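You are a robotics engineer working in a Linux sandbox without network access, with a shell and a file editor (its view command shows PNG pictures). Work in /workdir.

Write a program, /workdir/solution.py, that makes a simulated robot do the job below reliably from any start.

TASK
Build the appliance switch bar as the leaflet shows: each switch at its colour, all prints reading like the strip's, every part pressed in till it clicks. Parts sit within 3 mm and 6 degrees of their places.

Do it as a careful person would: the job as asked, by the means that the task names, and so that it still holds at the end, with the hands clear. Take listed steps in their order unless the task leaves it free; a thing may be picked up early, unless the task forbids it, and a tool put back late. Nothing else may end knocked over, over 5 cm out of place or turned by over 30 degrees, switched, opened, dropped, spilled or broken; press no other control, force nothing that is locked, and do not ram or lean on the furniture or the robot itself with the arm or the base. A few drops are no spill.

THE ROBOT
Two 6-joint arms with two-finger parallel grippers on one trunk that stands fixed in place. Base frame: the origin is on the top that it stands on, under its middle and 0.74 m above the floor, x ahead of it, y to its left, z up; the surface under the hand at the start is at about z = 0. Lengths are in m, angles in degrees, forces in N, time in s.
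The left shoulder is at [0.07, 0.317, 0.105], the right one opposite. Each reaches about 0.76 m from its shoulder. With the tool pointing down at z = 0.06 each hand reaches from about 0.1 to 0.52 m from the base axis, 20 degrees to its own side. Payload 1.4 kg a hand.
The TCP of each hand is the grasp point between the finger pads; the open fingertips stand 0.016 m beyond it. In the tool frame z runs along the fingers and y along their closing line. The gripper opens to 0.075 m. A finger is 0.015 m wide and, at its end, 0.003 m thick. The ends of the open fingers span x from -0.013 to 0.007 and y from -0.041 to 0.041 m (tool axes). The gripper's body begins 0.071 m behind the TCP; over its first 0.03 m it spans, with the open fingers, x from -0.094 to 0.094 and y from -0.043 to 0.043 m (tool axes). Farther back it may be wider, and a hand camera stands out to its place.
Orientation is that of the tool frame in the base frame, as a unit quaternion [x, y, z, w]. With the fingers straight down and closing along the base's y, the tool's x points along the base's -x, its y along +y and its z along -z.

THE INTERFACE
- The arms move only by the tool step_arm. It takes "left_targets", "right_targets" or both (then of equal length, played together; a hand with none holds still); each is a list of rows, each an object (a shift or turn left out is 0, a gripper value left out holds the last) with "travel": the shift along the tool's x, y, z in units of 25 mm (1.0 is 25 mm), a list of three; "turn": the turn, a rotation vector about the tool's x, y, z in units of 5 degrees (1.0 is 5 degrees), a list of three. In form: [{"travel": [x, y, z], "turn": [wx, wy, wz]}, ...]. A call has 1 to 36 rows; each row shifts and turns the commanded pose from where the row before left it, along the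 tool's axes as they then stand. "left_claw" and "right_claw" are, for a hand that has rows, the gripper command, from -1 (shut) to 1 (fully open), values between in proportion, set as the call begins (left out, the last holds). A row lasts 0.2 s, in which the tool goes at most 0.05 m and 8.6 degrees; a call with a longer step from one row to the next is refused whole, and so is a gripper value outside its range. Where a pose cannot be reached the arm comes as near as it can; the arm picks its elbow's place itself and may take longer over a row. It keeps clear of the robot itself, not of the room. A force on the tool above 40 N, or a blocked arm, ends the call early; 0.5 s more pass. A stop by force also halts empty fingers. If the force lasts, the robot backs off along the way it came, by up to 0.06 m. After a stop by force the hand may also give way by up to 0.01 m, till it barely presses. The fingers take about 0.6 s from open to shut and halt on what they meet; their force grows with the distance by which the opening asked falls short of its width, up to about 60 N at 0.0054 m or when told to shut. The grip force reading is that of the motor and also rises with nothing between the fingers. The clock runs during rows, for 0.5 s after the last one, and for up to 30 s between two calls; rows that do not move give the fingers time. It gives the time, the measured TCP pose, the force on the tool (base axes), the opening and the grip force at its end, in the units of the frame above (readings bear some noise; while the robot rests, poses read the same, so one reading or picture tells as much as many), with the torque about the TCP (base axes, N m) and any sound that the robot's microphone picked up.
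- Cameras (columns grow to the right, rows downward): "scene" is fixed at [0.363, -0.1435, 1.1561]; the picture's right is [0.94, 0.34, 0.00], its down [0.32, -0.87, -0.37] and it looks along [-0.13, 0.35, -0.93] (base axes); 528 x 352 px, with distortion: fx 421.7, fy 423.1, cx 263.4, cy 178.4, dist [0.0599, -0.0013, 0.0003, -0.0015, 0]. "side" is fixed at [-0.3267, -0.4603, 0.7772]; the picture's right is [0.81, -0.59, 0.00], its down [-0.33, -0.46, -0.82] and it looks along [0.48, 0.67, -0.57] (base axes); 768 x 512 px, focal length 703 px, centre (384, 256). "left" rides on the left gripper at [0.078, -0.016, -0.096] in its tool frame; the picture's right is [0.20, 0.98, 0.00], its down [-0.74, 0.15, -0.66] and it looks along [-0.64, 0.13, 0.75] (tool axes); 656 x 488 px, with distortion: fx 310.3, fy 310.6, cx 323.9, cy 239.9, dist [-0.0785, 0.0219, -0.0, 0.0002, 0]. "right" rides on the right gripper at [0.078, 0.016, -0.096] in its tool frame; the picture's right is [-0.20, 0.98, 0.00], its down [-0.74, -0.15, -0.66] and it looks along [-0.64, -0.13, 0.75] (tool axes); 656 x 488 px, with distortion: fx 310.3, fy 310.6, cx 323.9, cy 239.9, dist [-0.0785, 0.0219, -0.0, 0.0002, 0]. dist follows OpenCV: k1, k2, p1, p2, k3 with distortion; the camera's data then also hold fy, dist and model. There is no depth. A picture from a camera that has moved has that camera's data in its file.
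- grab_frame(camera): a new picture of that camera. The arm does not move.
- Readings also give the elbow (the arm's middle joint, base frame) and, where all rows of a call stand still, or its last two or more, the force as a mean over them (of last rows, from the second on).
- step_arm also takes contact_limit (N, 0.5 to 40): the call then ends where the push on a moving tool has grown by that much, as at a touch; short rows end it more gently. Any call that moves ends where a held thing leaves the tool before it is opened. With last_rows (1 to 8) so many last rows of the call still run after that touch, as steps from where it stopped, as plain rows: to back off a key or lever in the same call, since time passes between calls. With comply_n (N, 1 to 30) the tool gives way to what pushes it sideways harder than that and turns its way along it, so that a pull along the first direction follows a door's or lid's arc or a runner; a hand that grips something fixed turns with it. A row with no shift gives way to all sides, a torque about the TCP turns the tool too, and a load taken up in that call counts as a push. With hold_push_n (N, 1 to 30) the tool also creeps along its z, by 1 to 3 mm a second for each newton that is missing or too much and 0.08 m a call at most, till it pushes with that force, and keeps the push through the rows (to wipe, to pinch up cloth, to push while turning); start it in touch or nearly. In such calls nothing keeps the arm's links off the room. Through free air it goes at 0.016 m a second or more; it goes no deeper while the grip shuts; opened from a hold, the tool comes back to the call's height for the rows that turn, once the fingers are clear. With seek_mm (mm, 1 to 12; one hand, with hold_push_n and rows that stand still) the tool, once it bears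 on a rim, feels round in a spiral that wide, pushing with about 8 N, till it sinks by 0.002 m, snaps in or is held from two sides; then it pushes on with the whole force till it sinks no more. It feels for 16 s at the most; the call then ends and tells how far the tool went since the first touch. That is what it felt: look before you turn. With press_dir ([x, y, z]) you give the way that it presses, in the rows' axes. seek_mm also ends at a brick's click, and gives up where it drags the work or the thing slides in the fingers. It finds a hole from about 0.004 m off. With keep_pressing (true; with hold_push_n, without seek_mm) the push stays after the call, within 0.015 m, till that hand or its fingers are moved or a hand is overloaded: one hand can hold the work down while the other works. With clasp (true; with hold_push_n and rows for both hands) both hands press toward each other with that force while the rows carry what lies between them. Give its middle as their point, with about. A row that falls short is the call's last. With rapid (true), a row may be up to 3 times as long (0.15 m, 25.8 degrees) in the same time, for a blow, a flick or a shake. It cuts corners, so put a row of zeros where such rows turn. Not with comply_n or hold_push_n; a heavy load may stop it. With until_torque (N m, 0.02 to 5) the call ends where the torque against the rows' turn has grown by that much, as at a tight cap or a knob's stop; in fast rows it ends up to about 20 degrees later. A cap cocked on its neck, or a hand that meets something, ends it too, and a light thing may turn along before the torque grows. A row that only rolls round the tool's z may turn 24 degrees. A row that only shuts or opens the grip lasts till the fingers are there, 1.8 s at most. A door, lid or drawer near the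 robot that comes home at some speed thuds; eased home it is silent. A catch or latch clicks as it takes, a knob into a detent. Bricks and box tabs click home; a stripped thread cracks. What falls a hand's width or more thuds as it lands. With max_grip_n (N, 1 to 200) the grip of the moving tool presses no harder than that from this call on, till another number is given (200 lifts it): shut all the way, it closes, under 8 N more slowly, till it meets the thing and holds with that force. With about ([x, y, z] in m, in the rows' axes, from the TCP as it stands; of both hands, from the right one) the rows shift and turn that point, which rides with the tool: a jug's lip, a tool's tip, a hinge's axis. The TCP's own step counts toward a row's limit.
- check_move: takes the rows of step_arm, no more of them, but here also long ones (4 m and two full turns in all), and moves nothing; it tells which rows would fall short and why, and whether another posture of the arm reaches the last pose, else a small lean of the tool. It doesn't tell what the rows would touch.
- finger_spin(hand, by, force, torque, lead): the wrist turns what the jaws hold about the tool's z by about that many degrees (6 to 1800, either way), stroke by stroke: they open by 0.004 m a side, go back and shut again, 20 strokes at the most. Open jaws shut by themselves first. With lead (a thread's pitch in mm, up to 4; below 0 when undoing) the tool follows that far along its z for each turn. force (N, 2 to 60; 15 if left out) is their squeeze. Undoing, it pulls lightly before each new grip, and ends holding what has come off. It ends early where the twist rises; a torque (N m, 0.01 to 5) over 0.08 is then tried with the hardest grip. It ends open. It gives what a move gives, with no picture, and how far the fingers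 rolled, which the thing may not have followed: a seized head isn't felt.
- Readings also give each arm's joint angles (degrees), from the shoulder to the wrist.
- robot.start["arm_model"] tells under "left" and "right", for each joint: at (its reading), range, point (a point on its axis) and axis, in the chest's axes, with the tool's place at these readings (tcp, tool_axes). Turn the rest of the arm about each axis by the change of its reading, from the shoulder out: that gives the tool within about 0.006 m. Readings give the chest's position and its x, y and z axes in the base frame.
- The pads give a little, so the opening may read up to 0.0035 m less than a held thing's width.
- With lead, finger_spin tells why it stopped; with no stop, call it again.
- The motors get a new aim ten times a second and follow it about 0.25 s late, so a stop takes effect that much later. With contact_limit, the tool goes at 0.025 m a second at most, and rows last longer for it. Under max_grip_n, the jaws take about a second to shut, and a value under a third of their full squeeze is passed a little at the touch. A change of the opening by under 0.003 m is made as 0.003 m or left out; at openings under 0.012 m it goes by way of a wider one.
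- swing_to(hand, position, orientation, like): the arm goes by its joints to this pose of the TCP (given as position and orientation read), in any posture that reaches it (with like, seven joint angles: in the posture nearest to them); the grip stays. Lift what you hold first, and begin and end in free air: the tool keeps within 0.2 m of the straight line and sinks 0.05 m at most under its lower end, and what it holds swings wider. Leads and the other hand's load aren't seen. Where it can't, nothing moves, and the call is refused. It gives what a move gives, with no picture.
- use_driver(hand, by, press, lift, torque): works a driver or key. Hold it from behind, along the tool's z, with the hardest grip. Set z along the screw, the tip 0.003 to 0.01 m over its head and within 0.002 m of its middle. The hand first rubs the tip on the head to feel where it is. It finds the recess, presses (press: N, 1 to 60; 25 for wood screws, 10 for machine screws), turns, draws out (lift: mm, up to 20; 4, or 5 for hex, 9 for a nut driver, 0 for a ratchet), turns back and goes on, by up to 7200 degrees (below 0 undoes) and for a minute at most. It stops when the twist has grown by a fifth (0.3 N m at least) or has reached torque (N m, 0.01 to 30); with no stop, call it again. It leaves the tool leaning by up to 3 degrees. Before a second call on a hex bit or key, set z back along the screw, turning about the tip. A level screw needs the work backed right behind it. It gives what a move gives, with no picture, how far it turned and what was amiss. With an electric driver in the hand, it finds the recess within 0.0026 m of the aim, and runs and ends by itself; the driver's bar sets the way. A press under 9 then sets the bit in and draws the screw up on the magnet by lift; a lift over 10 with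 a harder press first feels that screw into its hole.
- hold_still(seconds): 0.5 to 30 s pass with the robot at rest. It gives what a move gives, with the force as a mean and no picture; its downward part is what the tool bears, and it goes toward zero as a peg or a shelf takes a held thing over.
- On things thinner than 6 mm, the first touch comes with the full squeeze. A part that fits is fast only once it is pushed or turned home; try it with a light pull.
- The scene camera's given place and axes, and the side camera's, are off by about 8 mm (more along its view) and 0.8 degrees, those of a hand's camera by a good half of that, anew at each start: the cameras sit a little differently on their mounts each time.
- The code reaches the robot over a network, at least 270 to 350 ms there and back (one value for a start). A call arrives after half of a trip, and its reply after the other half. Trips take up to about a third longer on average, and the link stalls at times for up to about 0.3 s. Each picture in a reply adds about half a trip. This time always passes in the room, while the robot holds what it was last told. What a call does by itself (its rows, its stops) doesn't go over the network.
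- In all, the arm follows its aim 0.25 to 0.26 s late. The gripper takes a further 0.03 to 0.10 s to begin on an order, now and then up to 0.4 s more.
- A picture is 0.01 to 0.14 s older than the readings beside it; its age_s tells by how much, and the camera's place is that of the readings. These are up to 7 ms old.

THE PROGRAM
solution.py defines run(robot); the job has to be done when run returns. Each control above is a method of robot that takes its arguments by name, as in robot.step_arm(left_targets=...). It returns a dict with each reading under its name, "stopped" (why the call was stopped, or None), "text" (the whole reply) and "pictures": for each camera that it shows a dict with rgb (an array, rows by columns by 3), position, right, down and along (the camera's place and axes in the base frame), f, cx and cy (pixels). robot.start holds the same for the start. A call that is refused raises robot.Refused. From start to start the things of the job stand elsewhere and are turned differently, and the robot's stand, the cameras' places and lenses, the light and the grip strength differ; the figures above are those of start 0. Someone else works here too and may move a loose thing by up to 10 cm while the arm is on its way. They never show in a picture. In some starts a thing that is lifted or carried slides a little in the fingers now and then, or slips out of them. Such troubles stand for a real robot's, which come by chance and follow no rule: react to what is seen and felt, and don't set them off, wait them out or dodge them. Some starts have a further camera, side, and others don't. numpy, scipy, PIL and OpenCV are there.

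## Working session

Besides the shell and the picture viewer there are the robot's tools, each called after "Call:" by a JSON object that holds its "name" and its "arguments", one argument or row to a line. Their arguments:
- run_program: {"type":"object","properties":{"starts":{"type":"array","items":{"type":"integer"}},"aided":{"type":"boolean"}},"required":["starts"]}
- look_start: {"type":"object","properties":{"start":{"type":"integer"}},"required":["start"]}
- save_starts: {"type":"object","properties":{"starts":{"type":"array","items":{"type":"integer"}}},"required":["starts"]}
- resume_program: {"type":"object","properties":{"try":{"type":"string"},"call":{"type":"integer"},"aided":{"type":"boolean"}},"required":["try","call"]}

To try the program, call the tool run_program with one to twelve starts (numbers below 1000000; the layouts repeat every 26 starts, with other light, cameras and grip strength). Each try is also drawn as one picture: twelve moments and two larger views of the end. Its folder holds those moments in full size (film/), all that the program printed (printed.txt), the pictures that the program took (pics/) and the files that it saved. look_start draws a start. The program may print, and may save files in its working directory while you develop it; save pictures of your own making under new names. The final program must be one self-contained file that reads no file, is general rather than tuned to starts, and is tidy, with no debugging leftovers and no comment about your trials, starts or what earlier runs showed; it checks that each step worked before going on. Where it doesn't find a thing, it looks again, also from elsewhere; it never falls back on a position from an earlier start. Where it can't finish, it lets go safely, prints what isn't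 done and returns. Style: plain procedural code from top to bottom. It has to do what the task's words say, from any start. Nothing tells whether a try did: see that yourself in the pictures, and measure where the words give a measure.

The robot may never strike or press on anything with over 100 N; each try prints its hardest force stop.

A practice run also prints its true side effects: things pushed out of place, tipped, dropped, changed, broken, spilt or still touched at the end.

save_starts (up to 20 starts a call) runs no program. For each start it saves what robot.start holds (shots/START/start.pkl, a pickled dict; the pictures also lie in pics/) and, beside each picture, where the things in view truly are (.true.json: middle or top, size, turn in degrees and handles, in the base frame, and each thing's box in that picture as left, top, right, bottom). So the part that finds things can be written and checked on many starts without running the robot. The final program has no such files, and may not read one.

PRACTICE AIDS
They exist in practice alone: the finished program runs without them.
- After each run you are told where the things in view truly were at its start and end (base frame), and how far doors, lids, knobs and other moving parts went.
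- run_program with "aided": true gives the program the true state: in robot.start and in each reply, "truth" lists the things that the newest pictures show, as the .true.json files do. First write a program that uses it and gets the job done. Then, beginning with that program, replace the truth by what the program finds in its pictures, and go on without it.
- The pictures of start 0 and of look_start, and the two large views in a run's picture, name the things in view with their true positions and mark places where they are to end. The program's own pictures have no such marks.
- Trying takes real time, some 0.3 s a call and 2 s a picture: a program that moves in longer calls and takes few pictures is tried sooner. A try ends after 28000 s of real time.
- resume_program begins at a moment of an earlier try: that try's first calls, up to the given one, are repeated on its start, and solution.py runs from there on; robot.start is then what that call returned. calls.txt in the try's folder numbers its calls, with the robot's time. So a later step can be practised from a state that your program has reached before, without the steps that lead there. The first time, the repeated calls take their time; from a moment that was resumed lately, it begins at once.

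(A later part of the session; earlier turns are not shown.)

```bash
cd /workdir; export OMP_NUM_THREADS=1; python sm.py 042; grep TRUTH runs/042_*/dev.txt; cat c3.py; cat mk.sh; cat fn.sh
```

```text
042_start100 .GRO .recons .GRO 
   DROP-gri .topple .GRI  real time 173 cpu 23 mem 223 
042_start92 .GRO .!slip@34 .!no clear way for arm@35 .!no clear way for arm@35 shove@35 !no clear way for arm@35 shove@35 ..GRO 
   DROP-gri .topple .GRI  real time 274 cpu 46 mem 248 
042_start93 .GRO .lost@24 ..GRO 
   DROP-gri nograspx4@32 .topple .!slip@38 .GRI  real time 222 cpu 34 mem 232 
042_start96 .GRO .GRO 
   DROP-gri ..topple .GRI  real time 162 cpu 23 mem 222 
runs/042_start100/dev.txt:[122 243s v31]   TRUTH grid frame 105 -114.0
runs/042_start92/dev.txt:[208 418s v48]   TRUTH grid frame 105 -105.0
runs/042_start93/dev.txt:[149 301s v35]   TRUTH grid frame 105 -85.0
runs/042_start96/dev.txt:[123 239s v30]   TRUTH grid frame 105 -124.0

_fill0 = fill
def fill(seats):
    kind = seats[0][0]
    if kind in FLIP:
        for p in job.parts:
            if p.kind == kind: p.upside_down = True; dbg('DROP', kind, 'flagged')
    _fill0(seats)
    if kind == STOP: raise Trouble('test over')
FLIP, STOP = ('grid',), 'grid'
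#!/bin/bash
# mk.sh [extra files]: builds solution.py with the development hooks
cat src/[1-9]*.py "$@" dev.py > solution.py && python -m py_compile solution.py && wc -l solution.py
f () 
{ 
    awk -v a=$2 -v b=$3 '{ if (match($0,/ v[0-9]+\]/)) { v=substr($0,RSTART+2,RLENGTH-3)+0; if (v>=a && v<=b) print } }' runs/$1/dev.txt | grep -vE "${4:-look|   part}" | cut -c1-${5:-120}
}
```

```bash
cd /workdir; wc -l src/*; cat src/7_job*
```

```text
  253 src/1_geometry.py
  385 src/2_arm.py
  545 src/3_vision.py
  157 src/4_search.py
  201 src/5_planning.py
  243 src/6_handling.py
  171 src/7_job.py
 1955 total


# ---------------------------------------------------------------- the job

def next_part(seats):
    """The handiest loose part for one of the open seats, and that seat's index."""
    held = [hand.held for hand in job.hands.values() if hand.held is not None]
    pairs = []
    for part in held or job.parts:
        for index, (kind, seat) in enumerate(seats):
            if not part.fitted and (part.kind == kind or part.kind == "module" and kind in MODULES):
                bother = 250 * part.failures - 500 * (part.pose[2, 2] > 0.9) + 800 * (part.kind != kind)
                pairs.append((norm((part.pose - seat)[:3, 3]) + bother, index, part))
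    if pairs:
        return min(pairs, key=lambda pair: pair[0])[1:]
    return (0, held[0]) if held else None


def find_part(seats):
    """Like next_part, but looks round while a part is missing, and doubts first the unsure colours and then all."""
    kind = seats[0][0]

    def nothing_to_seek():
        all_known = kind in MODULES and sum(part.kind in MODULES for part in job.parts) >= len(SLOTS)
        return all_known or next_part(seats) is not None

    for doubted in (LEGIBLE - 1, LEGIBLE, 0):
        explore(nothing_to_seek, fallen=kind)
        if next_part(seats) is not None:
            break
        for part in job.parts:
            if part.kind in MODULES and not part.fitted and part.evidence <= doubted:
                part.kind, part.evidence = "module", LEGIBLE - 1
    return next_part(seats)


def recover(hand):
    """After trouble: rises clear and, if the part has left the fingers, looks for it."""
    for _ in range(3):
        try:
            set_fingers(hand, 0 if hand.held else hand.width)
            place = tool_at(hand, hand.q)[:3, 3]
            if hand.held is None or not is_empty(hand):
                return rise(hand)
            forget(hand.held)
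            hand.held, kind, count = None, hand.held.kind, len(job.parts)
            rise(hand)
            set_fingers(hand, 75)
            notice(look(hand))
            return any(explore(lambda: len(job.parts) > count, around, kind) for around in (place, None))
        except Trouble as trouble:
            dbg('TROUBLE in recovery', trouble)
            continue


def take(part, plan):
    """Picks the part up or, where that keeps failing, moves it to where it is easier."""
    hand, grasp = choose_grasp(part, plan)
    part.misses += 1
    if part.misses > (1 if hand is None else 4) and part.kind not in FRAMES and (hand is None or part.misses % 2):
        shove(part)
    elif hand is None:
        dbg('NOGRASP', part.kind, part.pose[:3, 3], part.failures)
        part.failures += 1
    else:
        dbg('PICK', part.kind, 'at', part.pose[:3, 3], hand.name, 'cost', grasp.cost, 'from', -grasp.tool[:3, 2], 'x', grasp.tool[:3, 0])
        pick_up(hand, part, grasp)


def bring(hand, plan, kind):
    """Brings the held part to its seat, or else to where it can be taken better."""
    part = hand.held
    is_right = part.kind == kind and (kind not in MODULES or part.evidence == LEGIBLE)
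    place = choose_place(hand, plan, is_right and hand.misfits < 2)
    if place is None:
        dbg('PUT BACK')
        part.failures += 1
        return put_back(hand)
    pose = plan.poses[place]
    dbg('PLACE', part.kind, pose[:3, 3], pose[2, :3], plan.is_seat[place], part.evidence)
    if not plan.is_seat[place]:
        return set_down(hand, pose)
    insert(hand, pose)
    if not has_clicked() and is_in_seat(hand, part, pose):
        for along in (0, 70, -70) if part.kind in FRAMES else (0, 0):
            if not has_clicked():
                press(part, pose, along)
        # A frame looks alike from both sides, but clicks only one way up.
        part.upside_down = part.kind in FRAMES and not has_clicked()
    if not has_clicked():
        raise Trouble("the part did not click")
    part.pose, part.fitted = pose, True
    job.clicks = count_fitted()


def fill(seats):
    """Fits a part to each of the seats, given as (kind, pose), and takes those off the list."""
    for _ in range(20 + 20 * len(seats)):
        part = None
        try:
            found = find_part(seats)
            if found is None:
                break
            index, part = found
            kind, seat = seats[index]
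            plan = make_plan(part, seat)
            if all(hand.held is None for hand in job.hands.values()):
                take(part, plan)
            for hand in job.hands.values():
                if hand.held is part:
                    bring(hand, plan, kind)
        except Trouble as trouble:
            dbg('TROUBLE', trouble)
            if part is not None:
                part.failures += 1
            for hand in job.hands.values():
                if hand.held is not None or np.abs(hand.q - hand.aside).max() > 5:
                    recover(hand)
        if part is not None and part.fitted:
            del seats[index]
        elif part is not None and part.failures > 6 and all(hand.held is None for hand in job.hands.values()):
            forget(part)
        if not seats:
            return
    raise Trouble("no %s could be fitted" % seats[0][0])


def switch_slots():
    """The slot of each colour, as the strip shows."""
    hand = job.hands["left"]
    for x in (-60, 60, 0, -90, 90, None):
        votes = np.array([[seen.count(colour) for seen in job.strip] for colour in COLOURS])
        slots = votes.argmax(1)
        if len(set(slots)) == len(COLOURS) and (votes.max(1) > 2 * (votes.sum(1) - votes.max(1)) + 1).all():
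            return slots
        if x is not None and reach_any(hand, job.random.permutation(viewpoints(hand, (x, -42, 18), (170, 210))[:30])):
            look(hand)
    raise Trouble("the strip could not be read")


def leave():
    """Sets down whatever is still held and takes the hands clear."""
    for hand in job.hands.values():
        for _ in range(4):
            try:
                if hand.held is not None:
                    put_back(hand)
                if np.abs(hand.q - hand.aside).max() > 5:
                    rise(hand)
                    travel(hand, hand.aside, 75)
            except Trouble:
                recover(hand)


def run(robot):
    to_do = ["grommets", "grid frame", "switches", "fuses", "face plate"]
    try:
        get_ready(robot)
        explore(lambda: len(job.parts) >= 12)
        slots, top = switch_slots(), BOX_TOP + 8.8
        dbg(slots, [''.join(v[0] for v in votes) for votes in job.strip]); _parts()
        for seats in ([("grommet", shift(x, 0, FLOOR)) for x in (-60, 60)],
                      [("grid", shift(0, 0, BOX_TOP + 0.6))],
                      [(colour, shift(SLOTS[slot], 0, top)) for colour, slot in zip(COLOURS, slots)],
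                      [("fuse", shift(x, 0, top)) for x in np.delete(SLOTS, slots)],
                      [("plate", shift(0, 0, top))]):
            fill(seats)
            del to_do[0]
    except Trouble as trouble:
        print("Not done, as %s: %s." % (trouble, ", ".join(to_do)))
    leave()
```

```bash
cd /workdir; cat src/1_geometry.py src/2_arm.py
```

```text
"""Builds the appliance switch bar: grommets, grid frame, switches, fuses, face plate.

Lengths are in mm, angles in degrees, and a pose is a 4 x 4 matrix. Everything is planned in
the frame of the bar, which is found in the pictures: the origin lies on the bench under the
box's middle, x runs along the bar the way the strip reads, y is the strip's "up", z is up.
Parts are found by fitting their edges to the hand cameras' pictures. Each sight of the bar
also improves a model of how far the arm truly is from its readings.
"""
import re
from types import SimpleNamespace as Record

import cv2
import numpy as np
from numpy.linalg import inv, norm
from scipy.spatial.transform import Rotation

job = Record(robot=None, reading=None, hands={}, parts=[], clicks=0, strip=[[] for _ in range(8)],
             random=np.random.default_rng(0))


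class Trouble(Exception):
    """A step did not work out; the caller looks again and makes a new plan."""


# ---------------------------------------------------------------- poses and solids

def turn(axis, degrees):
    angle = np.radians(np.asarray(degrees, float))
    k = "xyz".index(axis)
    i, j = (k + 1) % 3, (k + 2) % 3
    pose = np.zeros(angle.shape + (4, 4))
    pose[..., k, k] = pose[..., 3, 3] = 1
    pose[..., i, i] = pose[..., j, j] = np.cos(angle)
    pose[..., j, i], pose[..., i, j] = np.sin(angle), -np.sin(angle)
    return pose


def shift(x, y, z):
    offset = np.stack(np.broadcast_arrays(x, y, z), -1)
    pose = np.tile(np.eye(4), offset.shape[:-1] + (1, 1))
    pose[..., :3, 3] = offset
    return pose


def twist(six):
    """The pose for a shift and a rotation vector."""
    six = np.asarray(six, float)
    pose = shift(six[..., 0], six[..., 1], six[..., 2])
    pose[..., :3, :3] = Rotation.from_rotvec(np.radians(six[..., 3:])).as_matrix()
    return pose


def untwist(pose):
    rotation = np.degrees(Rotation.from_matrix(pose[..., :3, :3]).as_rotvec())
    return np.concatenate([pose[..., :3, 3], rotation], -1)


def carry(pose, points):
    return np.asarray(points, float) @ np.swapaxes(pose[..., :3, :3], -1, -2) + (
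        pose[:3, 3] if pose.ndim == 2 else pose[..., None, :3, 3])


def raised(pose, height):
    return shift(0, 0, height) @ pose


def lattice(*axes):
    return np.stack(np.meshgrid(*axes, indexing="ij"), -1).reshape(-1, len(axes)).astype(float)


def rectangle(x0, x1, y0, y1, z):
    return np.array([(x0, y0, z), (x1, y0, z), (x1, y1, z), (x0, y1, z)], float)


def circle(x, y, z, radius, sides=16):
    angle = np.arange(sides) * 2 * np.pi / sides
    radius = radius / np.cos(np.pi / sides)
    return np.c_[x + radius * np.cos(angle), y + radius * np.sin(angle), np.full(sides, z)]


def taper(low, high):
    """A solid is its eight corners; this one spans two level rectangles."""
    return np.r_[rectangle(*low), rectangle(*high)]


def block(x0, x1, y0, y1, z0, z1):
    return taper((x0, x1, y0, y1, z0), (x0, x1, y0, y1, z1))


def drum(radius, z0, z1, slabs=6):
    a, b = radius * np.cos(np.pi / 2 / slabs), radius * np.sin(np.pi / 2 / slabs)
    return list(carry(turn("z", np.arange(slabs) * 180 / slabs), block(-a, a, -b, b, z0, z1)))


def outline(corners):
    return list(zip(corners, np.roll(corners, -1, 0)))


def wires(solid):
    return outline(solid[:4]) + outline(solid[4:]) + list(zip(solid[:4], solid[4:]))


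def spread_along(edges, spacing):
    """Points along edges, and the edges' directions at them."""
    points, directions = [], []
    for a, b in np.array(edges, float):
        count = max(1, round(norm(b - a) / spacing))
        points += [a + (b - a) * (k + 0.5) / count for k in range(count)]
        directions += [(b - a) / norm(b - a)] * count
    return np.array(points), np.array(directions)


def sides(solids):
    return np.asarray(solids)[:, [(0, 1, 2, 3), (4, 5, 6, 7), (0, 1, 5, 4), (1, 2, 6, 5), (2, 3, 7, 6), (3, 0, 4, 7)]]


def faces(solids):
    """The solids' bounding planes, as 6 x solids x 4; inside is below zero."""
    quads = sides(solids)
    normals = np.cross(quads[:, :, 2] - quads[:, :, 0], quads[:, :, 3] - quads[:, :, 1])
    middles = quads.mean(2)
    outward = np.sign((normals * (middles - middles.mean(1, keepdims=True))).sum(2, keepdims=True))
    normals *= outward / norm(normals, axis=2, keepdims=True)
    return np.concatenate([normals, -(normals * middles).sum(2, keepdims=True)], 2).swapaxes(0, 1)


def in_batches(function, items):
    """Keeps the function's work arrays small."""
    return np.concatenate([function(some) for some in np.array_split(np.asarray(items), len(items) // 500 + 1)])


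def heights(planes, points):
    return np.float32(planes) @ np.float32(np.c_[points, np.ones(len(points))]).T


def distance(planes, points):
    return in_batches(lambda some: heights(planes, some).max(0).min(0), points)


def hidden(planes, points, eye, grown=-0.15):
    """Which points the solids, grown by so much, hide from the eye."""
    there = heights(planes, [eye]) - grown

    def is_cut_off(some):
        here = heights(planes, some) - grown
        with np.errstate(divide="ignore", invalid="ignore"):
            crossing = here / (here - there)
        return (np.where(here > 0, crossing, 0).max(0) < np.where(there > 0, crossing, 1).min(0)).any(0)

    return in_batches(is_cut_off, points)


# ---------------------------------------------------------------- the parts and the bench

def make_shape(solids, edges, spacing, hull=None):
    points, directions = spread_along(edges, spacing)
    hull = solids if hull is None else hull
    skin = np.r_[np.concatenate(hull), spread_along(sum(map(wires, hull), []), 6 * spacing)[0]]
    return Record(solids=np.array(solids), planes=faces(solids), points=points, directions=directions,
                  hull=np.array(hull), skin=skin)


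SLOTS = (np.arange(8) - 3.5) * 26
BOX_TOP, FLOOR = 47.9, 21.8
GRID_THICK, PLATE_THICK = 8.5, 9.0
FLANGE, BODY = 10.3, 22.2
CAP, STEM = 9.0, 6.0


def bar_shape():
    board, box = block(-159.9, 159.9, -54.9, 54.9, 0, 18), block(-127.9, 127.9, -25.8, 25.8, 18, BOX_TOP)
    solids = [board, block(-109, 109, -23.2, 23.2, 18, 21.8),
              block(-127.9, 127.9, -25.8, -23.2, 18, BOX_TOP), block(-127.9, 127.9, 23.2, 25.8, 18, BOX_TOP),
              block(-127.9, -109, -25.8, 25.8, 18, BOX_TOP), block(109, 127.9, -25.8, 25.8, 18, BOX_TOP)]
    edges = wires(board) + wires(box) + outline(rectangle(-109, 109, -23.2, 23.2, BOX_TOP))
    edges += outline(rectangle(-110.2, 110.2, -52.1, -31.8, 18))
    for x in SLOTS[::2]:
        edges += outline(rectangle(x - 11.1, x + 11.1, -40, -33.3, 18))
    for x in (-60, 60):
        edges += outline(circle(x, 0, 21.8, 10))
    return make_shape(solids, edges, 4)


def frame_shape(length, width, thick, windows, holes=()):
    """A flat frame, its origin in the middle of its underside."""
    whole = block(-length, length, -width, width, 0, thick)
    side = windows[0][3]
    ribs = np.r_[-length, np.ravel([window[:2] for window in windows]), length].reshape(-1, 2)
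    solids = [block(-length, length, -width, -side, 0, thick), block(-length, length, side, width, 0, thick)]
    solids += [block(a, b, -width, width, 0, thick) for a, b in ribs]
    edges = wires(whole) + sum((outline(rectangle(*window, thick)) for window in windows), [])
    edges += sum((outline(circle(x, y, thick, 2.7, 8)) for x, y in holes), [])
    return make_shape(solids, edges, 3.5, [whole] if holes else None)


def module_shape(face):
    """Its origin lies under the flange, z points out of the face and y is the print's "up"."""
    flange, body = block(-12.4, 12.4, -19, 19, 0, FLANGE), block(-10.2, 10.2, -16.45, 16.45, -BODY, 0)
    rocker = block(-9.65, 9.65, -14.4, 14.4, FLANGE, FLANGE + 3)
    edges = wires(flange) + wires(body)[:4] + wires(body)[8:]
    if face == "rocker":
        return make_shape([flange, body, rocker], edges + wires(rocker)[4:], 2)
    if face == "label":
        edges += outline(rectangle(-8.7, 8.7, -14.6, 14.6, FLANGE + 0.25))
    return make_shape([flange, body], edges, 2, [flange, body, rocker])


def grommet_shape():
    """Its origin lies under the cap."""
    rims = ((CAP, 11.5), (CAP - 1.5, 13), (0, 13), (-STEM, 7.9))
    edges = sum((outline(circle(0, 0, z, radius, 32)) for z, radius in rims), [])
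    solids = drum(13, 0, CAP - 1.5) + drum(11.5, 0, CAP) + drum(7.9, -STEM, 0)
    return make_shape(solids, edges, 2.5, drum(13, 0, CAP, 4) + drum(9.5, -STEM, 0, 2))


BAR = bar_shape()
COLOURS = ("red", "yellow", "green", "blue")
SHAPES = dict.fromkeys(COLOURS, module_shape("rocker"))
SHAPES.update(
    fuse=module_shape("label"), module=module_shape(None), grommet=grommet_shape(),
    grid=frame_shape(129, 27, GRID_THICK, [(x - 10.9, x + 10.9, -17, 17) for x in SLOTS],
                     [(-117, 0), (117, -12), (117, 12)]),
    plate=frame_shape(134, 29, PLATE_THICK, [(-104.5, 104.5, -20, 20)]))
FRAMES = ("grid", "plate")
MODULES = (*COLOURS, "fuse", "module")

# The ways a part can rest on the bench.
UPRIGHT = shift(0, 0, BODY)
ON_SIDE = shift(0, 0, 12.35) @ turn("y", -84.4)
MODULE_RESTS = [ON_SIDE, UPRIGHT, shift(0, 0, 18.9) @ turn("x", 83.5), shift(0, 0, FLANGE + 1.2) @ turn("y", 180)]
GROMMET_RESTS = [shift(0, 0, STEM + 0.4), shift(0, 0, 10.1) @ turn("y", 51), shift(0, 0, 13) @ turn("y", 90),
                 shift(0, 0, CAP) @ turn("y", 180)]
RESTS = dict.fromkeys(MODULES, MODULE_RESTS) | {"grommet": GROMMET_RESTS, "grid": [], "plate": []}
# Let go like this, a module settles on its side and a frame on its other face.
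TOPPLE = 106
MODULE_TOPPLING = shift(0, 0, 15.2) @ turn("y", -TOPPLE)
FRAME_TOPPLING = [shift(0, 25 * side, 53) @ turn("x", TOPPLE * side) for side in (-1, 1)]
RAILS = lattice(np.arange(-120, 121, 20), (-23.5, 23.5), [GRID_THICK])

# What stands round the bar: the rack, three leaflet stands and the neighbouring job's place.
RACK = [block(-275, 275, 125, 145, 0, 6)] + [block(x - 9, x + 9, 99, 171, 0, 12) for x in (-260, -50, 50, 260)]
RACK_PLACES = {"grid": shift(-155, 135, 12), "plate": shift(155, 135, 12)}
LEAFLETS = [taper((-480, -48, 192, 385, 0), (-480, -48, 345, 360, 275)),
            taper((396, 830, 192, 385, 0), (396, 830, 345, 360, 275)),
            taper((-44, 387, 372, 390, 0), (-44, 387, 228, 245, 276)), block(-44, 387, 193, 390, 0, 6),
            *[taper((x - 8, x + 8, 198, 380, 0), (x - 8, x + 8, 258, 270, 215)) for x in (47, 298)]]
NEIGHBOUR = [block(417, 463, -53, -7, 0, 36), block(465, 620, -70, 75, 0, 24), block(450, 600, 90, 170, 0, 74),
             block(690, 900, -170, 200, 0, 280)]
BENCH = (-490, 470, -330, 200)


def is_over_bench(points, border=0):
    return ((points[..., :2] > np.add(BENCH[::2], border)) & (points[..., :2] < np.add(BENCH[1::2], -border))).all(-1)


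# ---------------------------------------------------------------- the arms

LIMITS = np.array([(-140, 140), (-86, 116), (4, 173), (-86.5, 86.5), (-86, 86), (-116, 116)])
FRICTION = np.array([0.3, 0.6, 0.5, 0.32, 0.4, 0.32])  # how far each joint trails its command
EFFORT = np.array([1.2, 1.2, 1, 0.8, 0.7, 0.6])
FOLDED = np.array([0, -15, 100, 80, 0, 0.0])
DOWN = turn("y", 180)
# How large an arm's errors may be: joint offsets, sag, stand, tool and link lengths.
ERROR_SIZES = np.r_[1, 1, 1, 3, 1.5, 2.5, 0.5, 0.7, 1.2, 0.3, 0.7, 0.3, 20, 20, 6, 0.6, 0.6, 1.5,
                    1, 1, 1, 0.2, 0.2, 0.2, 1.5, 1.5, 1.5]


def chain(q, longer=(0, 0, 0)):
    """Upper arm, forearm, wrist and tool in the frame of the arm's foot."""
    upper = turn("z", q[..., 0]) @ shift(20, 0, 0) @ turn("y", q[..., 1])
    fore = upper @ shift(0, 0, 264 + longer[0]) @ turn("y", q[..., 2])
    wrist = fore @ shift(-60, 0, 245 + longer[1]) @ turn("y", q[..., 3])
    tool = wrist @ shift(0, 0, 74 + longer[2]) @ turn("x", q[..., 4]) @ turn("z", q[..., 5]) @ shift(44, 0, 166.2)
    return upper, fore, wrist, tool


def unchain(tool):
    """The joint angles for a pose in the frame of the arm's foot; past reach, the elbow leaves its range."""
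    x, y, z = np.moveaxis((tool @ [-44, 0, -166.2, 1])[..., :3], -1, 0)
    swing = np.degrees(np.arctan2(y, x))
    axes = turn("z", -swing) @ tool
    pitch = np.arctan2(axes[..., 0, 2], axes[..., 2, 2]) % (2 * np.pi)
    yaw, roll = -np.arcsin(np.clip(axes[..., 1, 2], -1, 1)), np.arctan2(axes[..., 1, 0], axes[..., 1, 1])
    out, up, fore = np.hypot(x, y) - 20 - 74 * np.sin(pitch), z - 74 * np.cos(pitch), np.hypot(60, 245)
    cosine = (out ** 2 + up ** 2 - 264 ** 2 - fore ** 2) / (2 * 264 * fore)
    bend = np.arccos(np.clip(cosine, -1, 1))
    shoulder = np.arctan2(out, up) - np.arctan2(fore * np.sin(bend), 264 + fore * np.cos(bend))
    elbow = np.where(cosine < 0.985, bend + np.arctan2(60, 245), 0)
    return np.stack([swing, *np.degrees([shoulder, elbow, pitch - shoulder - elbow, yaw, roll])], -1)


def links(hand, q, errors=None):
    """Where the links truly are, in the bar's frame, when the joints read q."""
    errors = hand.errors if errors is None else errors
    angles = np.radians(np.moveaxis(q, -1, 0))
    upper, fore, pitch = np.cumsum(angles[1:4], 0)
    on_wrist = np.sin(pitch) / 2
    on_elbow = on_wrist + 0.84 * np.sin(fore - 0.24)
    loads = np.stack([on_elbow + 0.88 * np.sin(upper), on_elbow, on_wrist, np.cos(angles[5]),
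                      np.sin(angles[4]), np.sin(angles[5])], -1)
    sag = (loads * errors[6:12]) @ np.eye(6)[[1, 2, 3, 3, 4, 4]]
    *arm, tool = (hand.stand @ twist(errors[12:18]) @ link for link in chain(q + errors[:6] + sag, errors[24:]))
    return *arm, tool @ twist(errors[18:24])


def tool_at(hand, q):
    return links(hand, q)[3]


def joints_for(hand, tool):
    """The joint readings that truly bring the tool to this pose."""
    to_foot = inv(hand.stand @ twist(hand.errors[12:18]))
    ideal = unchain(to_foot @ tool)
    q = ideal - hand.errors[:6]
    for _ in range(2):
        q = q + np.clip(ideal - unchain(to_foot @ tool_at(hand, q)), -3, 3)
    return np.where(ideal[..., 2:3] > 0, q, 999)


def slack(q):
    """Degrees left to the nearest joint limit."""
    return np.minimum(q - LIMITS[:, 0], LIMITS[:, 1] - q).min(-1)


def sensitivity(hand, q):
    """How the tool's pose, in its own axes, changes with each of the arm's errors."""
    nudged = [links(hand, q, hand.errors + step)[3] for step in np.eye(len(ERROR_SIZES)) * 0.01]
    return untwist(inv(tool_at(hand, q)) @ np.array(nudged)).T / 0.01


def learn(hand, q, tool, noise):
    """Kalman update of the arm's errors from a sighting of the tool's true pose."""
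    before = hand.errors
    for _ in range(2):
        slope = sensitivity(hand, q)
        gain = hand.doubt @ slope.T @ inv(slope @ hand.doubt @ slope.T + noise)
        hand.errors = before + gain @ (untwist(inv(tool_at(hand, q)) @ tool) + slope @ (hand.errors - before))
    hand.doubt = hand.doubt - gain @ slope @ hand.doubt


def set_up_hand(name):
    side = 1 if name == "left" else -1
    foot = np.add(job.reading["arm_model"][name]["point"][0], job.reading["chest position"]) * 1000
    foot = shift(foot[0], foot[1], job.reading["chest position"][2] * 1000)
    mount = shift(78, -16 * side, -96.8)
    mount[:3, :3] = Rotation.from_matrix(np.transpose(
        [(0.2025 * side, 0.9793, 0), (-0.7387, 0.153 * side, -0.6565), (-0.643, 0.133 * side, 0.7543)])).as_matrix()
    job.hands[name] = Record(name=name, side=side, foot=foot, stand=foot, mount=mount, errors=0 * ERROR_SIZES,
                             doubt=np.diag(ERROR_SIZES ** 2), calibrated=False, usable=True, anchored=False,
                             held=None, grip=None, aside=np.r_[75 if name == "left" else 0, FOLDED[1:]],
                             barred=np.full((1, 6), 999.0), trail=np.zeros((0, 6)))


def ask(control, **arguments):
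    """Calls the robot, and counts the parts that are heard to click home or to pop out."""
    reply = getattr(job.robot, control)(**arguments)
    heard = str(reply.get("heard"))
    job.clicks += heard.count("snap") + heard.count("click") - heard.count("pop")
    return reply


def take_picture(camera):
    return ask("grab_frame", camera=camera)["pictures"][camera]


def take_reading(reading):
    job.reading = reading
    for hand in job.hands.values():
        hand.read = shift(*np.multiply(reading[hand.name + "_position"], 1000))
        hand.read[:3, :3] = Rotation.from_quat(reading[hand.name + "_orientation"]).as_matrix()
        hand.q = unchain(inv(hand.foot) @ hand.read)
        hand.width = reading[hand.name + "_gripper_width"] * 1000
    return reading


# ---------------------------------------------------------------- keeping clear

# A finger's sections: z, back, front and thickness.
FINGER = np.array([(16, -5, 7.6, 2.8), (-12, -28.5, 7.8, 7.5), (-38, -55, 8, 18), (-50, -88, 8, 23), (-62, -90, 9, 25)])


def gripper_solids(width):
    pieces = [taper((b0, f0, 0, t0, z0), (b1, f1, 0, t1, z1))
              for (z0, b0, f0, t0), (z1, b1, f1, t1) in zip(FINGER, FINGER[1:])]
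    finger = np.array(pieces) + (0, width / 2, 0)
    return np.r_[finger, finger * (1, -1, 1), [block(-94, 12, -62, 62, -100, -61)]]


def gripper_balls(hand, width):
    """Balls (x, y, z, radius) in the tool's frame that cover fingers, body and camera."""
    balls = []
    for z in (16, 12, 7, 2, -3, -7, -12, -22, -34, -44, -51, -60):
        back, front, thick = (np.interp(-z, -FINGER[:, 0], FINGER[:, k]) for k in (1, 2, 3))
        section = [(front, 0), (front, thick), (back, 0), (back - (z < -50), thick * (0.6 if z > -40 else 0.95))]
        if z < -5:
            section.append(((back + front) / 2, thick * 0.8))
        balls += [(x, side * (width / 2 + y), z, (16 - z) / 30) for x, y in section for side in (-1, 1)]
    balls += [(x, y, -84, 17) for x in (-79, -42, -2) for y in (-35, 0, 35)]
    balls += [(-44, 0, z, 42) for z in (-120, -150, -180)]
    balls += [(*hand.mount[:3, 3] + (4, 0, -5), 23), (45, -10 * hand.side, -108, 14), (15, -5 * hand.side, -112, 14)]
    return np.array(balls)


def arm_solids(hand, q):
    """Foot, upper arm, forearm and wrist."""
    upper, fore, wrist, _ = links(hand, q)
    foot = hand.stand @ twist(hand.errors[12:18])
    return [carry(foot, block(-38, 38, -102, 102, -105, -100)), *carry(foot, np.array(drum(46, -105, -45, 3))),
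            carry(foot @ turn("z", q[0]), block(-40, 58, -42, 42, -45, 40)),
            carry(upper, block(-34, 34, -36, 36, 0, 305)),
            carry(fore, block(-95, 35, -40, 40, -35, 280)), carry(wrist, block(-105, 40, -45, 45, -40, 180))]


def surroundings(hand, but=None):
    """All solids that the hand could meet while the other arm is aside, except one part and its own arm."""
    other = job.hands["right" if hand.name == "left" else "left"]
    mast = carry(hand.stand @ inv(hand.foot), np.array([block(-48, 48, -48, 48, 0, 800), *drum(62, 0, 25, 2)]))
    solids = [*BAR.solids, *RACK, *LEAFLETS, *NEIGHBOUR, *mast, *arm_solids(other, other.aside),
              carry(tool_at(other, other.aside), block(-100, 105, -70, 70, -130, 25))]
    for part in job.parts:
        if part is not but and part is not hand.held:
            solids += list(carry(part.pose, SHAPES[part.kind].hull))
    return solids


def clearance(hand, q, planes, width, load=None):
    """For each posture, the least gap from the hand (with the load's points) and arm to everything else."""
    upper, fore, wrist, tool = links(hand, q)
    balls = gripper_balls(hand, width)
    if load is not None:
        balls = np.r_[balls, np.c_[load, np.zeros(len(load))]]
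    hand_points = carry(tool, balls[:, :3])
    arm_points = [carry(wrist, [(0, 0, 0), (-50, 0, 35), (-68, 0, 74)]),
                  carry(fore, [(-60, 0, z) for z in (40, 110, 180)]), carry(upper, [(0, 0, 264)])]
    points = np.concatenate([hand_points, *arm_points], 1)
    radii = np.r_[balls[:, 3], 45, 42, 46, 45, 42, 42, 55]
    gaps = np.minimum(distance(planes, points.reshape(-1, 3)).reshape(len(q), -1), points[..., 2]) - radii
    foot = hand.stand @ twist(hand.errors[12:18])
    on_foot, on_arm = carry(inv(foot), hand_points), carry(inv(upper), hand_points)
    to_foot = np.maximum(norm(on_foot[..., :2], axis=2) - 46, on_foot[..., 2] + 20)
    on_arm[..., 2] -= np.clip(on_arm[..., 2], 0, 264)
    to_arm = np.maximum(norm(on_arm[..., ::2], axis=2) - 35, np.abs(on_arm[..., 1]) - 42)
    to_barred = 3 * (norm((q[:, None] - hand.barred) * (0.4, 0.7, 1, 1, 0.7, 0.3), axis=2) - 7)
    return np.c_[gaps, np.minimum(to_foot, to_arm) - np.minimum(balls[:, 3], 14), to_barred].min(1)


def load_points(hand):
    return None if hand.held is None else carry(hand.grip, SHAPES[hand.held.kind].skin)


# ---------------------------------------------------------------- moving

def hover_over(tool):
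    """Back from a pose, half way between straight up and straight back."""
    away = (0, 0, 1) - tool[..., :3, 2]
    return shift(*np.moveaxis(45 * away / norm(away, axis=-1, keepdims=True), -1, 0)) @ tool


def anchor(hand):
    """Makes the commanded pose known, which it is not at the start, after a stop or once it has drifted."""
    if not hand.anchored:
        hand.aim = np.clip(hand.q, LIMITS[:, 0], LIMITS[:, 1])
        hand.command = hand.foot @ chain(hand.aim)[3]
        try:
            take_reading(ask("swing_to", hand=hand.name, position=(hand.command[:3, 3] / 1000).tolist(),
                             orientation=Rotation.from_matrix(hand.command[:3, :3]).as_quat().tolist(),
                             like=list(job.reading[hand.name + "_joint angles"])))
            hand.anchored = True
        except job.robot.Refused:
            hand.anchored = False


def targets(hand, commands):
    """The rows that lead from the first of some commanded poses through the others."""
    rows = untwist(inv(commands[:-1]) @ np.array(commands[1:]))
    rows = [{"travel": (row[:3] / 25).tolist(), "turn": (row[3:] / 5).tolist()} for row in rows]
    return {hand.name + "_targets": rows}


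def step(hand, commands, **options):
    try:
        reading = take_reading(ask("step_arm", **targets(hand, commands), **options))
    except job.robot.Refused as refusal:
        hand.anchored = False
        raise Trouble("a move was refused: %s" % refusal)
    if reading["stopped"] or "out of reach" in reading["text"]:
        hand.anchored = False
    return reading


def set_fingers(hand, width, **options):
    step(hand, [np.eye(4), np.eye(4)], **options, **{hand.name + "_claw": float(np.clip(width / 37.5 - 1, -1, 1))})


def shun(hand, q):
    """Keeps the arm away from this posture from now on."""
    hand.barred = np.r_[hand.barred, [q]]


def first_refused(hand, postures):
    """The first posture on the way through these that the robot would not take, or None."""
    corners = np.r_[[hand.aim], postures]
    along = np.r_[0, np.cumsum(norm(np.diff(corners, axis=0), axis=1) + 0.01)]
    marks = np.sort(np.r_[along[1:], np.linspace(0, along[-1], 37 - len(postures))[1:-1]])
    q = np.transpose([np.interp(marks, along, joint) for joint in corners.T])
    try:
        text = ask("check_move", **targets(hand, [hand.command, *hand.foot @ chain(q)[3]]))["text"]
    except job.robot.Refused:
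        return None
    refused = re.search(r"fall short: row (\d+)", text)
    return q[int(refused[1]) - 1] if refused else None


def follow(hand, postures, pace=1.0, lead=FRICTION):
    """Moves the joints through the postures, easing in and out, and leading each by its friction while it moves."""
    anchor(hand)
    commands = [hand.command]
    for q in postures:
        start, way, hand.aim = hand.aim, q - hand.aim, q
        path = hand.foot @ chain(np.linspace(start, q, 9))[3]
        pieces = untwist(inv(path[:-1]) @ path[1:])
        length = 8 * max(norm(pieces[:, :3], axis=1).max() / (46 * pace), norm(pieces[:, 3:], axis=1).max() / 8)
        share = np.r_[0.4, np.ones(int(np.ceil(length))), 0.35, 0.15] if length > 0.4 else np.ones(1)
        share = (np.cumsum(share) / share.sum())[:, None]
        commands += list(hand.foot @ chain(start + share * way + lead * np.sign(way) * (np.abs(way) > 0.04))[3])
    hand.command = hand.foot @ chain(hand.aim)[3]
    commands += [commands[-1], hand.command]
    for first in range(0, len(commands) - 1, 36):
        reading = step(hand, commands[first:first + 37])
        if reading["stopped"]:
            raise Trouble("the arm was stopped: %s" % reading["stopped"])
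        if "out of reach" in reading["text"] and np.abs(hand.q - hand.aim).max() > 4:
            raise Trouble("the arm fell short")


def glide(hand, tool, pace=0.2, lead=FRICTION):
    """A short straight move of the tool."""
    anchor(hand)
    start = tool_at(hand, hand.aim)
    way = untwist(inv(start) @ tool)
    pieces = int(norm(way[:3]) // 35) + 1
    postures = joints_for(hand, start @ twist(np.outer(np.arange(1, pieces + 1) / pieces, way)))
    if slack(postures).min() < -4:
        raise Trouble("a pose is out of reach")
    follow(hand, np.clip(postures, LIMITS[:, 0] - 0.5, LIMITS[:, 1] + 0.5), pace, lead)


def nudge(hand, point, offset, roll=0):
    """Shifts a point of the tool by a small offset, using the joints that follow small steps best."""
    joints = [1, 3, 4]
    q = hand.aim + np.eye(6)[5] * (roll if abs(roll) > 0.08 else 0)
    tools = tool_at(hand, q + np.r_[np.zeros((1, 6)), np.eye(6)[joints] * 0.01])
    offset = offset - carry(tools[0], point) + carry(tool_at(hand, hand.aim), point)
    slope = (carry(tools[1:], [point])[:, 0] - carry(tools[0], point)).T / 0.01
    change = np.linalg.solve(slope.T @ slope + 0.05 * np.eye(3), slope.T @ offset)
    change[np.abs(change) * norm(slope, axis=0) < (0.5, 0.3, 0.3)] = 0
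    q[joints] += np.clip(change, -2, 2)
    follow(hand, [np.clip(q, LIMITS[:, 0] - 0.5, LIMITS[:, 1] + 0.5)])


def settle(hand, tool, within):
    """Trims the tool's position by the readings."""
    for _ in range(3):
        offset = tool[:3, 3] - tool_at(hand, hand.q)[:3, 3]
        if norm(offset) < within or norm(offset) > 7:
            break
        nudge(hand, (0, 0, 0), offset)
    return norm(tool[:3, 3] - tool_at(hand, hand.q)[:3, 3])


def clear_route(hand, goal, margin, extra):
    """The shortest way to a posture over up to two stops that keeps the margin, except near its ends.
    A load is carried over the bench only."""
    planes, load, width = faces(surroundings(hand)), load_points(hand), hand.width
    ends = np.array([hand.aim, goal])
    tools = tool_at(hand, ends)
    room = clearance(hand, ends, planes, width, load)
    lifted = joints_for(hand, np.concatenate([raised(tools, height) for height in (25, 55, 90)]))
    folded = np.where([1, 0, 0, 0, 0, 1], ends, FOLDED)
    midway = [(ends.mean(0) + folded.mean(0) * share) / (1 + share) for share in (0.3, 1)]
    stops = np.r_[lifted, hand.trail[-4:], folded, (ends + folded) / 2, midway]
    strewn = stops[job.random.integers(6, len(stops), extra)] + job.random.normal(0, 10 + extra / 8, (extra, 6))
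    stops = np.r_[stops, strewn]
    stops = np.r_[ends, stops[slack(stops) > 0]]
    checked = {}

    def clear(a, b):
        if (a, b) not in checked:
            q = np.linspace(stops[a], stops[b], int(norm((stops[a] - stops[b]) * EFFORT) / 2.5) + 3)
            places = tool_at(hand, q)[:, :3, 3]
            away = norm(places[:, None] - tools[:, :3, 3], axis=2)
            needed = np.minimum((room - 1.5 + away / 5).min(1), margin)
            safe = load is None or (is_over_bench(places, 20) | (away.min(1) < 40)).all()
            checked[a, b] = safe and (clearance(hand, q, planes, width, load) >= needed).all()
        return checked[a, b]

    between = range(2, len(stops))
    lengths = norm((stops[:, None] - stops) * EFFORT, axis=2) + 10
    routes = [(0, 1)] + [(0, a, 1) for a in between] + [(0, a, b, 1) for a in between for b in between if a != b]
    for route in sorted(routes, key=lambda route: lengths[route[:-1], route[1:]].sum()):
        legs = list(zip(route, route[1:]))
        if all(clear(a, b) for a, b in [legs[0], legs[-1]] + legs):
            return stops[list(route[1:])]
    return None


def travel(hand, goal, width=None, then=()):
    """Sets the fingers and goes to a posture by a clear way, if the robot would go on from there to some others."""
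    if width is not None and abs(width - hand.width) > 1.5:
        set_fingers(hand, width)
    anchor(hand)
    tries = [(16, 24), (16, 90), (8, 90), (4, 150)]
    for _ in range(8):
        route = clear_route(hand, goal, *tries[0])
        if route is None:
            tries = tries[1:] or tries
            continue
        refused = first_refused(hand, [*route, *then])
        if refused is None:
            hand.trail = np.r_[hand.trail, route]
            follow(hand, route)
            hand.anchored &= norm((hand.read - hand.command)[:3, 3]) < 3 and np.abs(hand.q - goal).max() < 2
            if np.abs(hand.q - goal).max() > 6:
                raise Trouble("the arm did not arrive")
            return
        dbg('  REFUSED', refused.round(), 'goal', goal.round())
        shun(hand, refused)
        if min(norm(refused - end) for end in (goal, *then)) < 12:
            break
    if len(tries) > 1:
        shun(hand, goal)
    raise Trouble("no clear way for the arm")


def approach(hand, tool, width=None):
    """Goes to the hover pose that belongs to a pose of the tool."""
    above, there = joints_for(hand, np.array([hover_over(tool), tool]))
    travel(hand, above, width, [np.clip(there, LIMITS[:, 0], LIMITS[:, 1])])
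```

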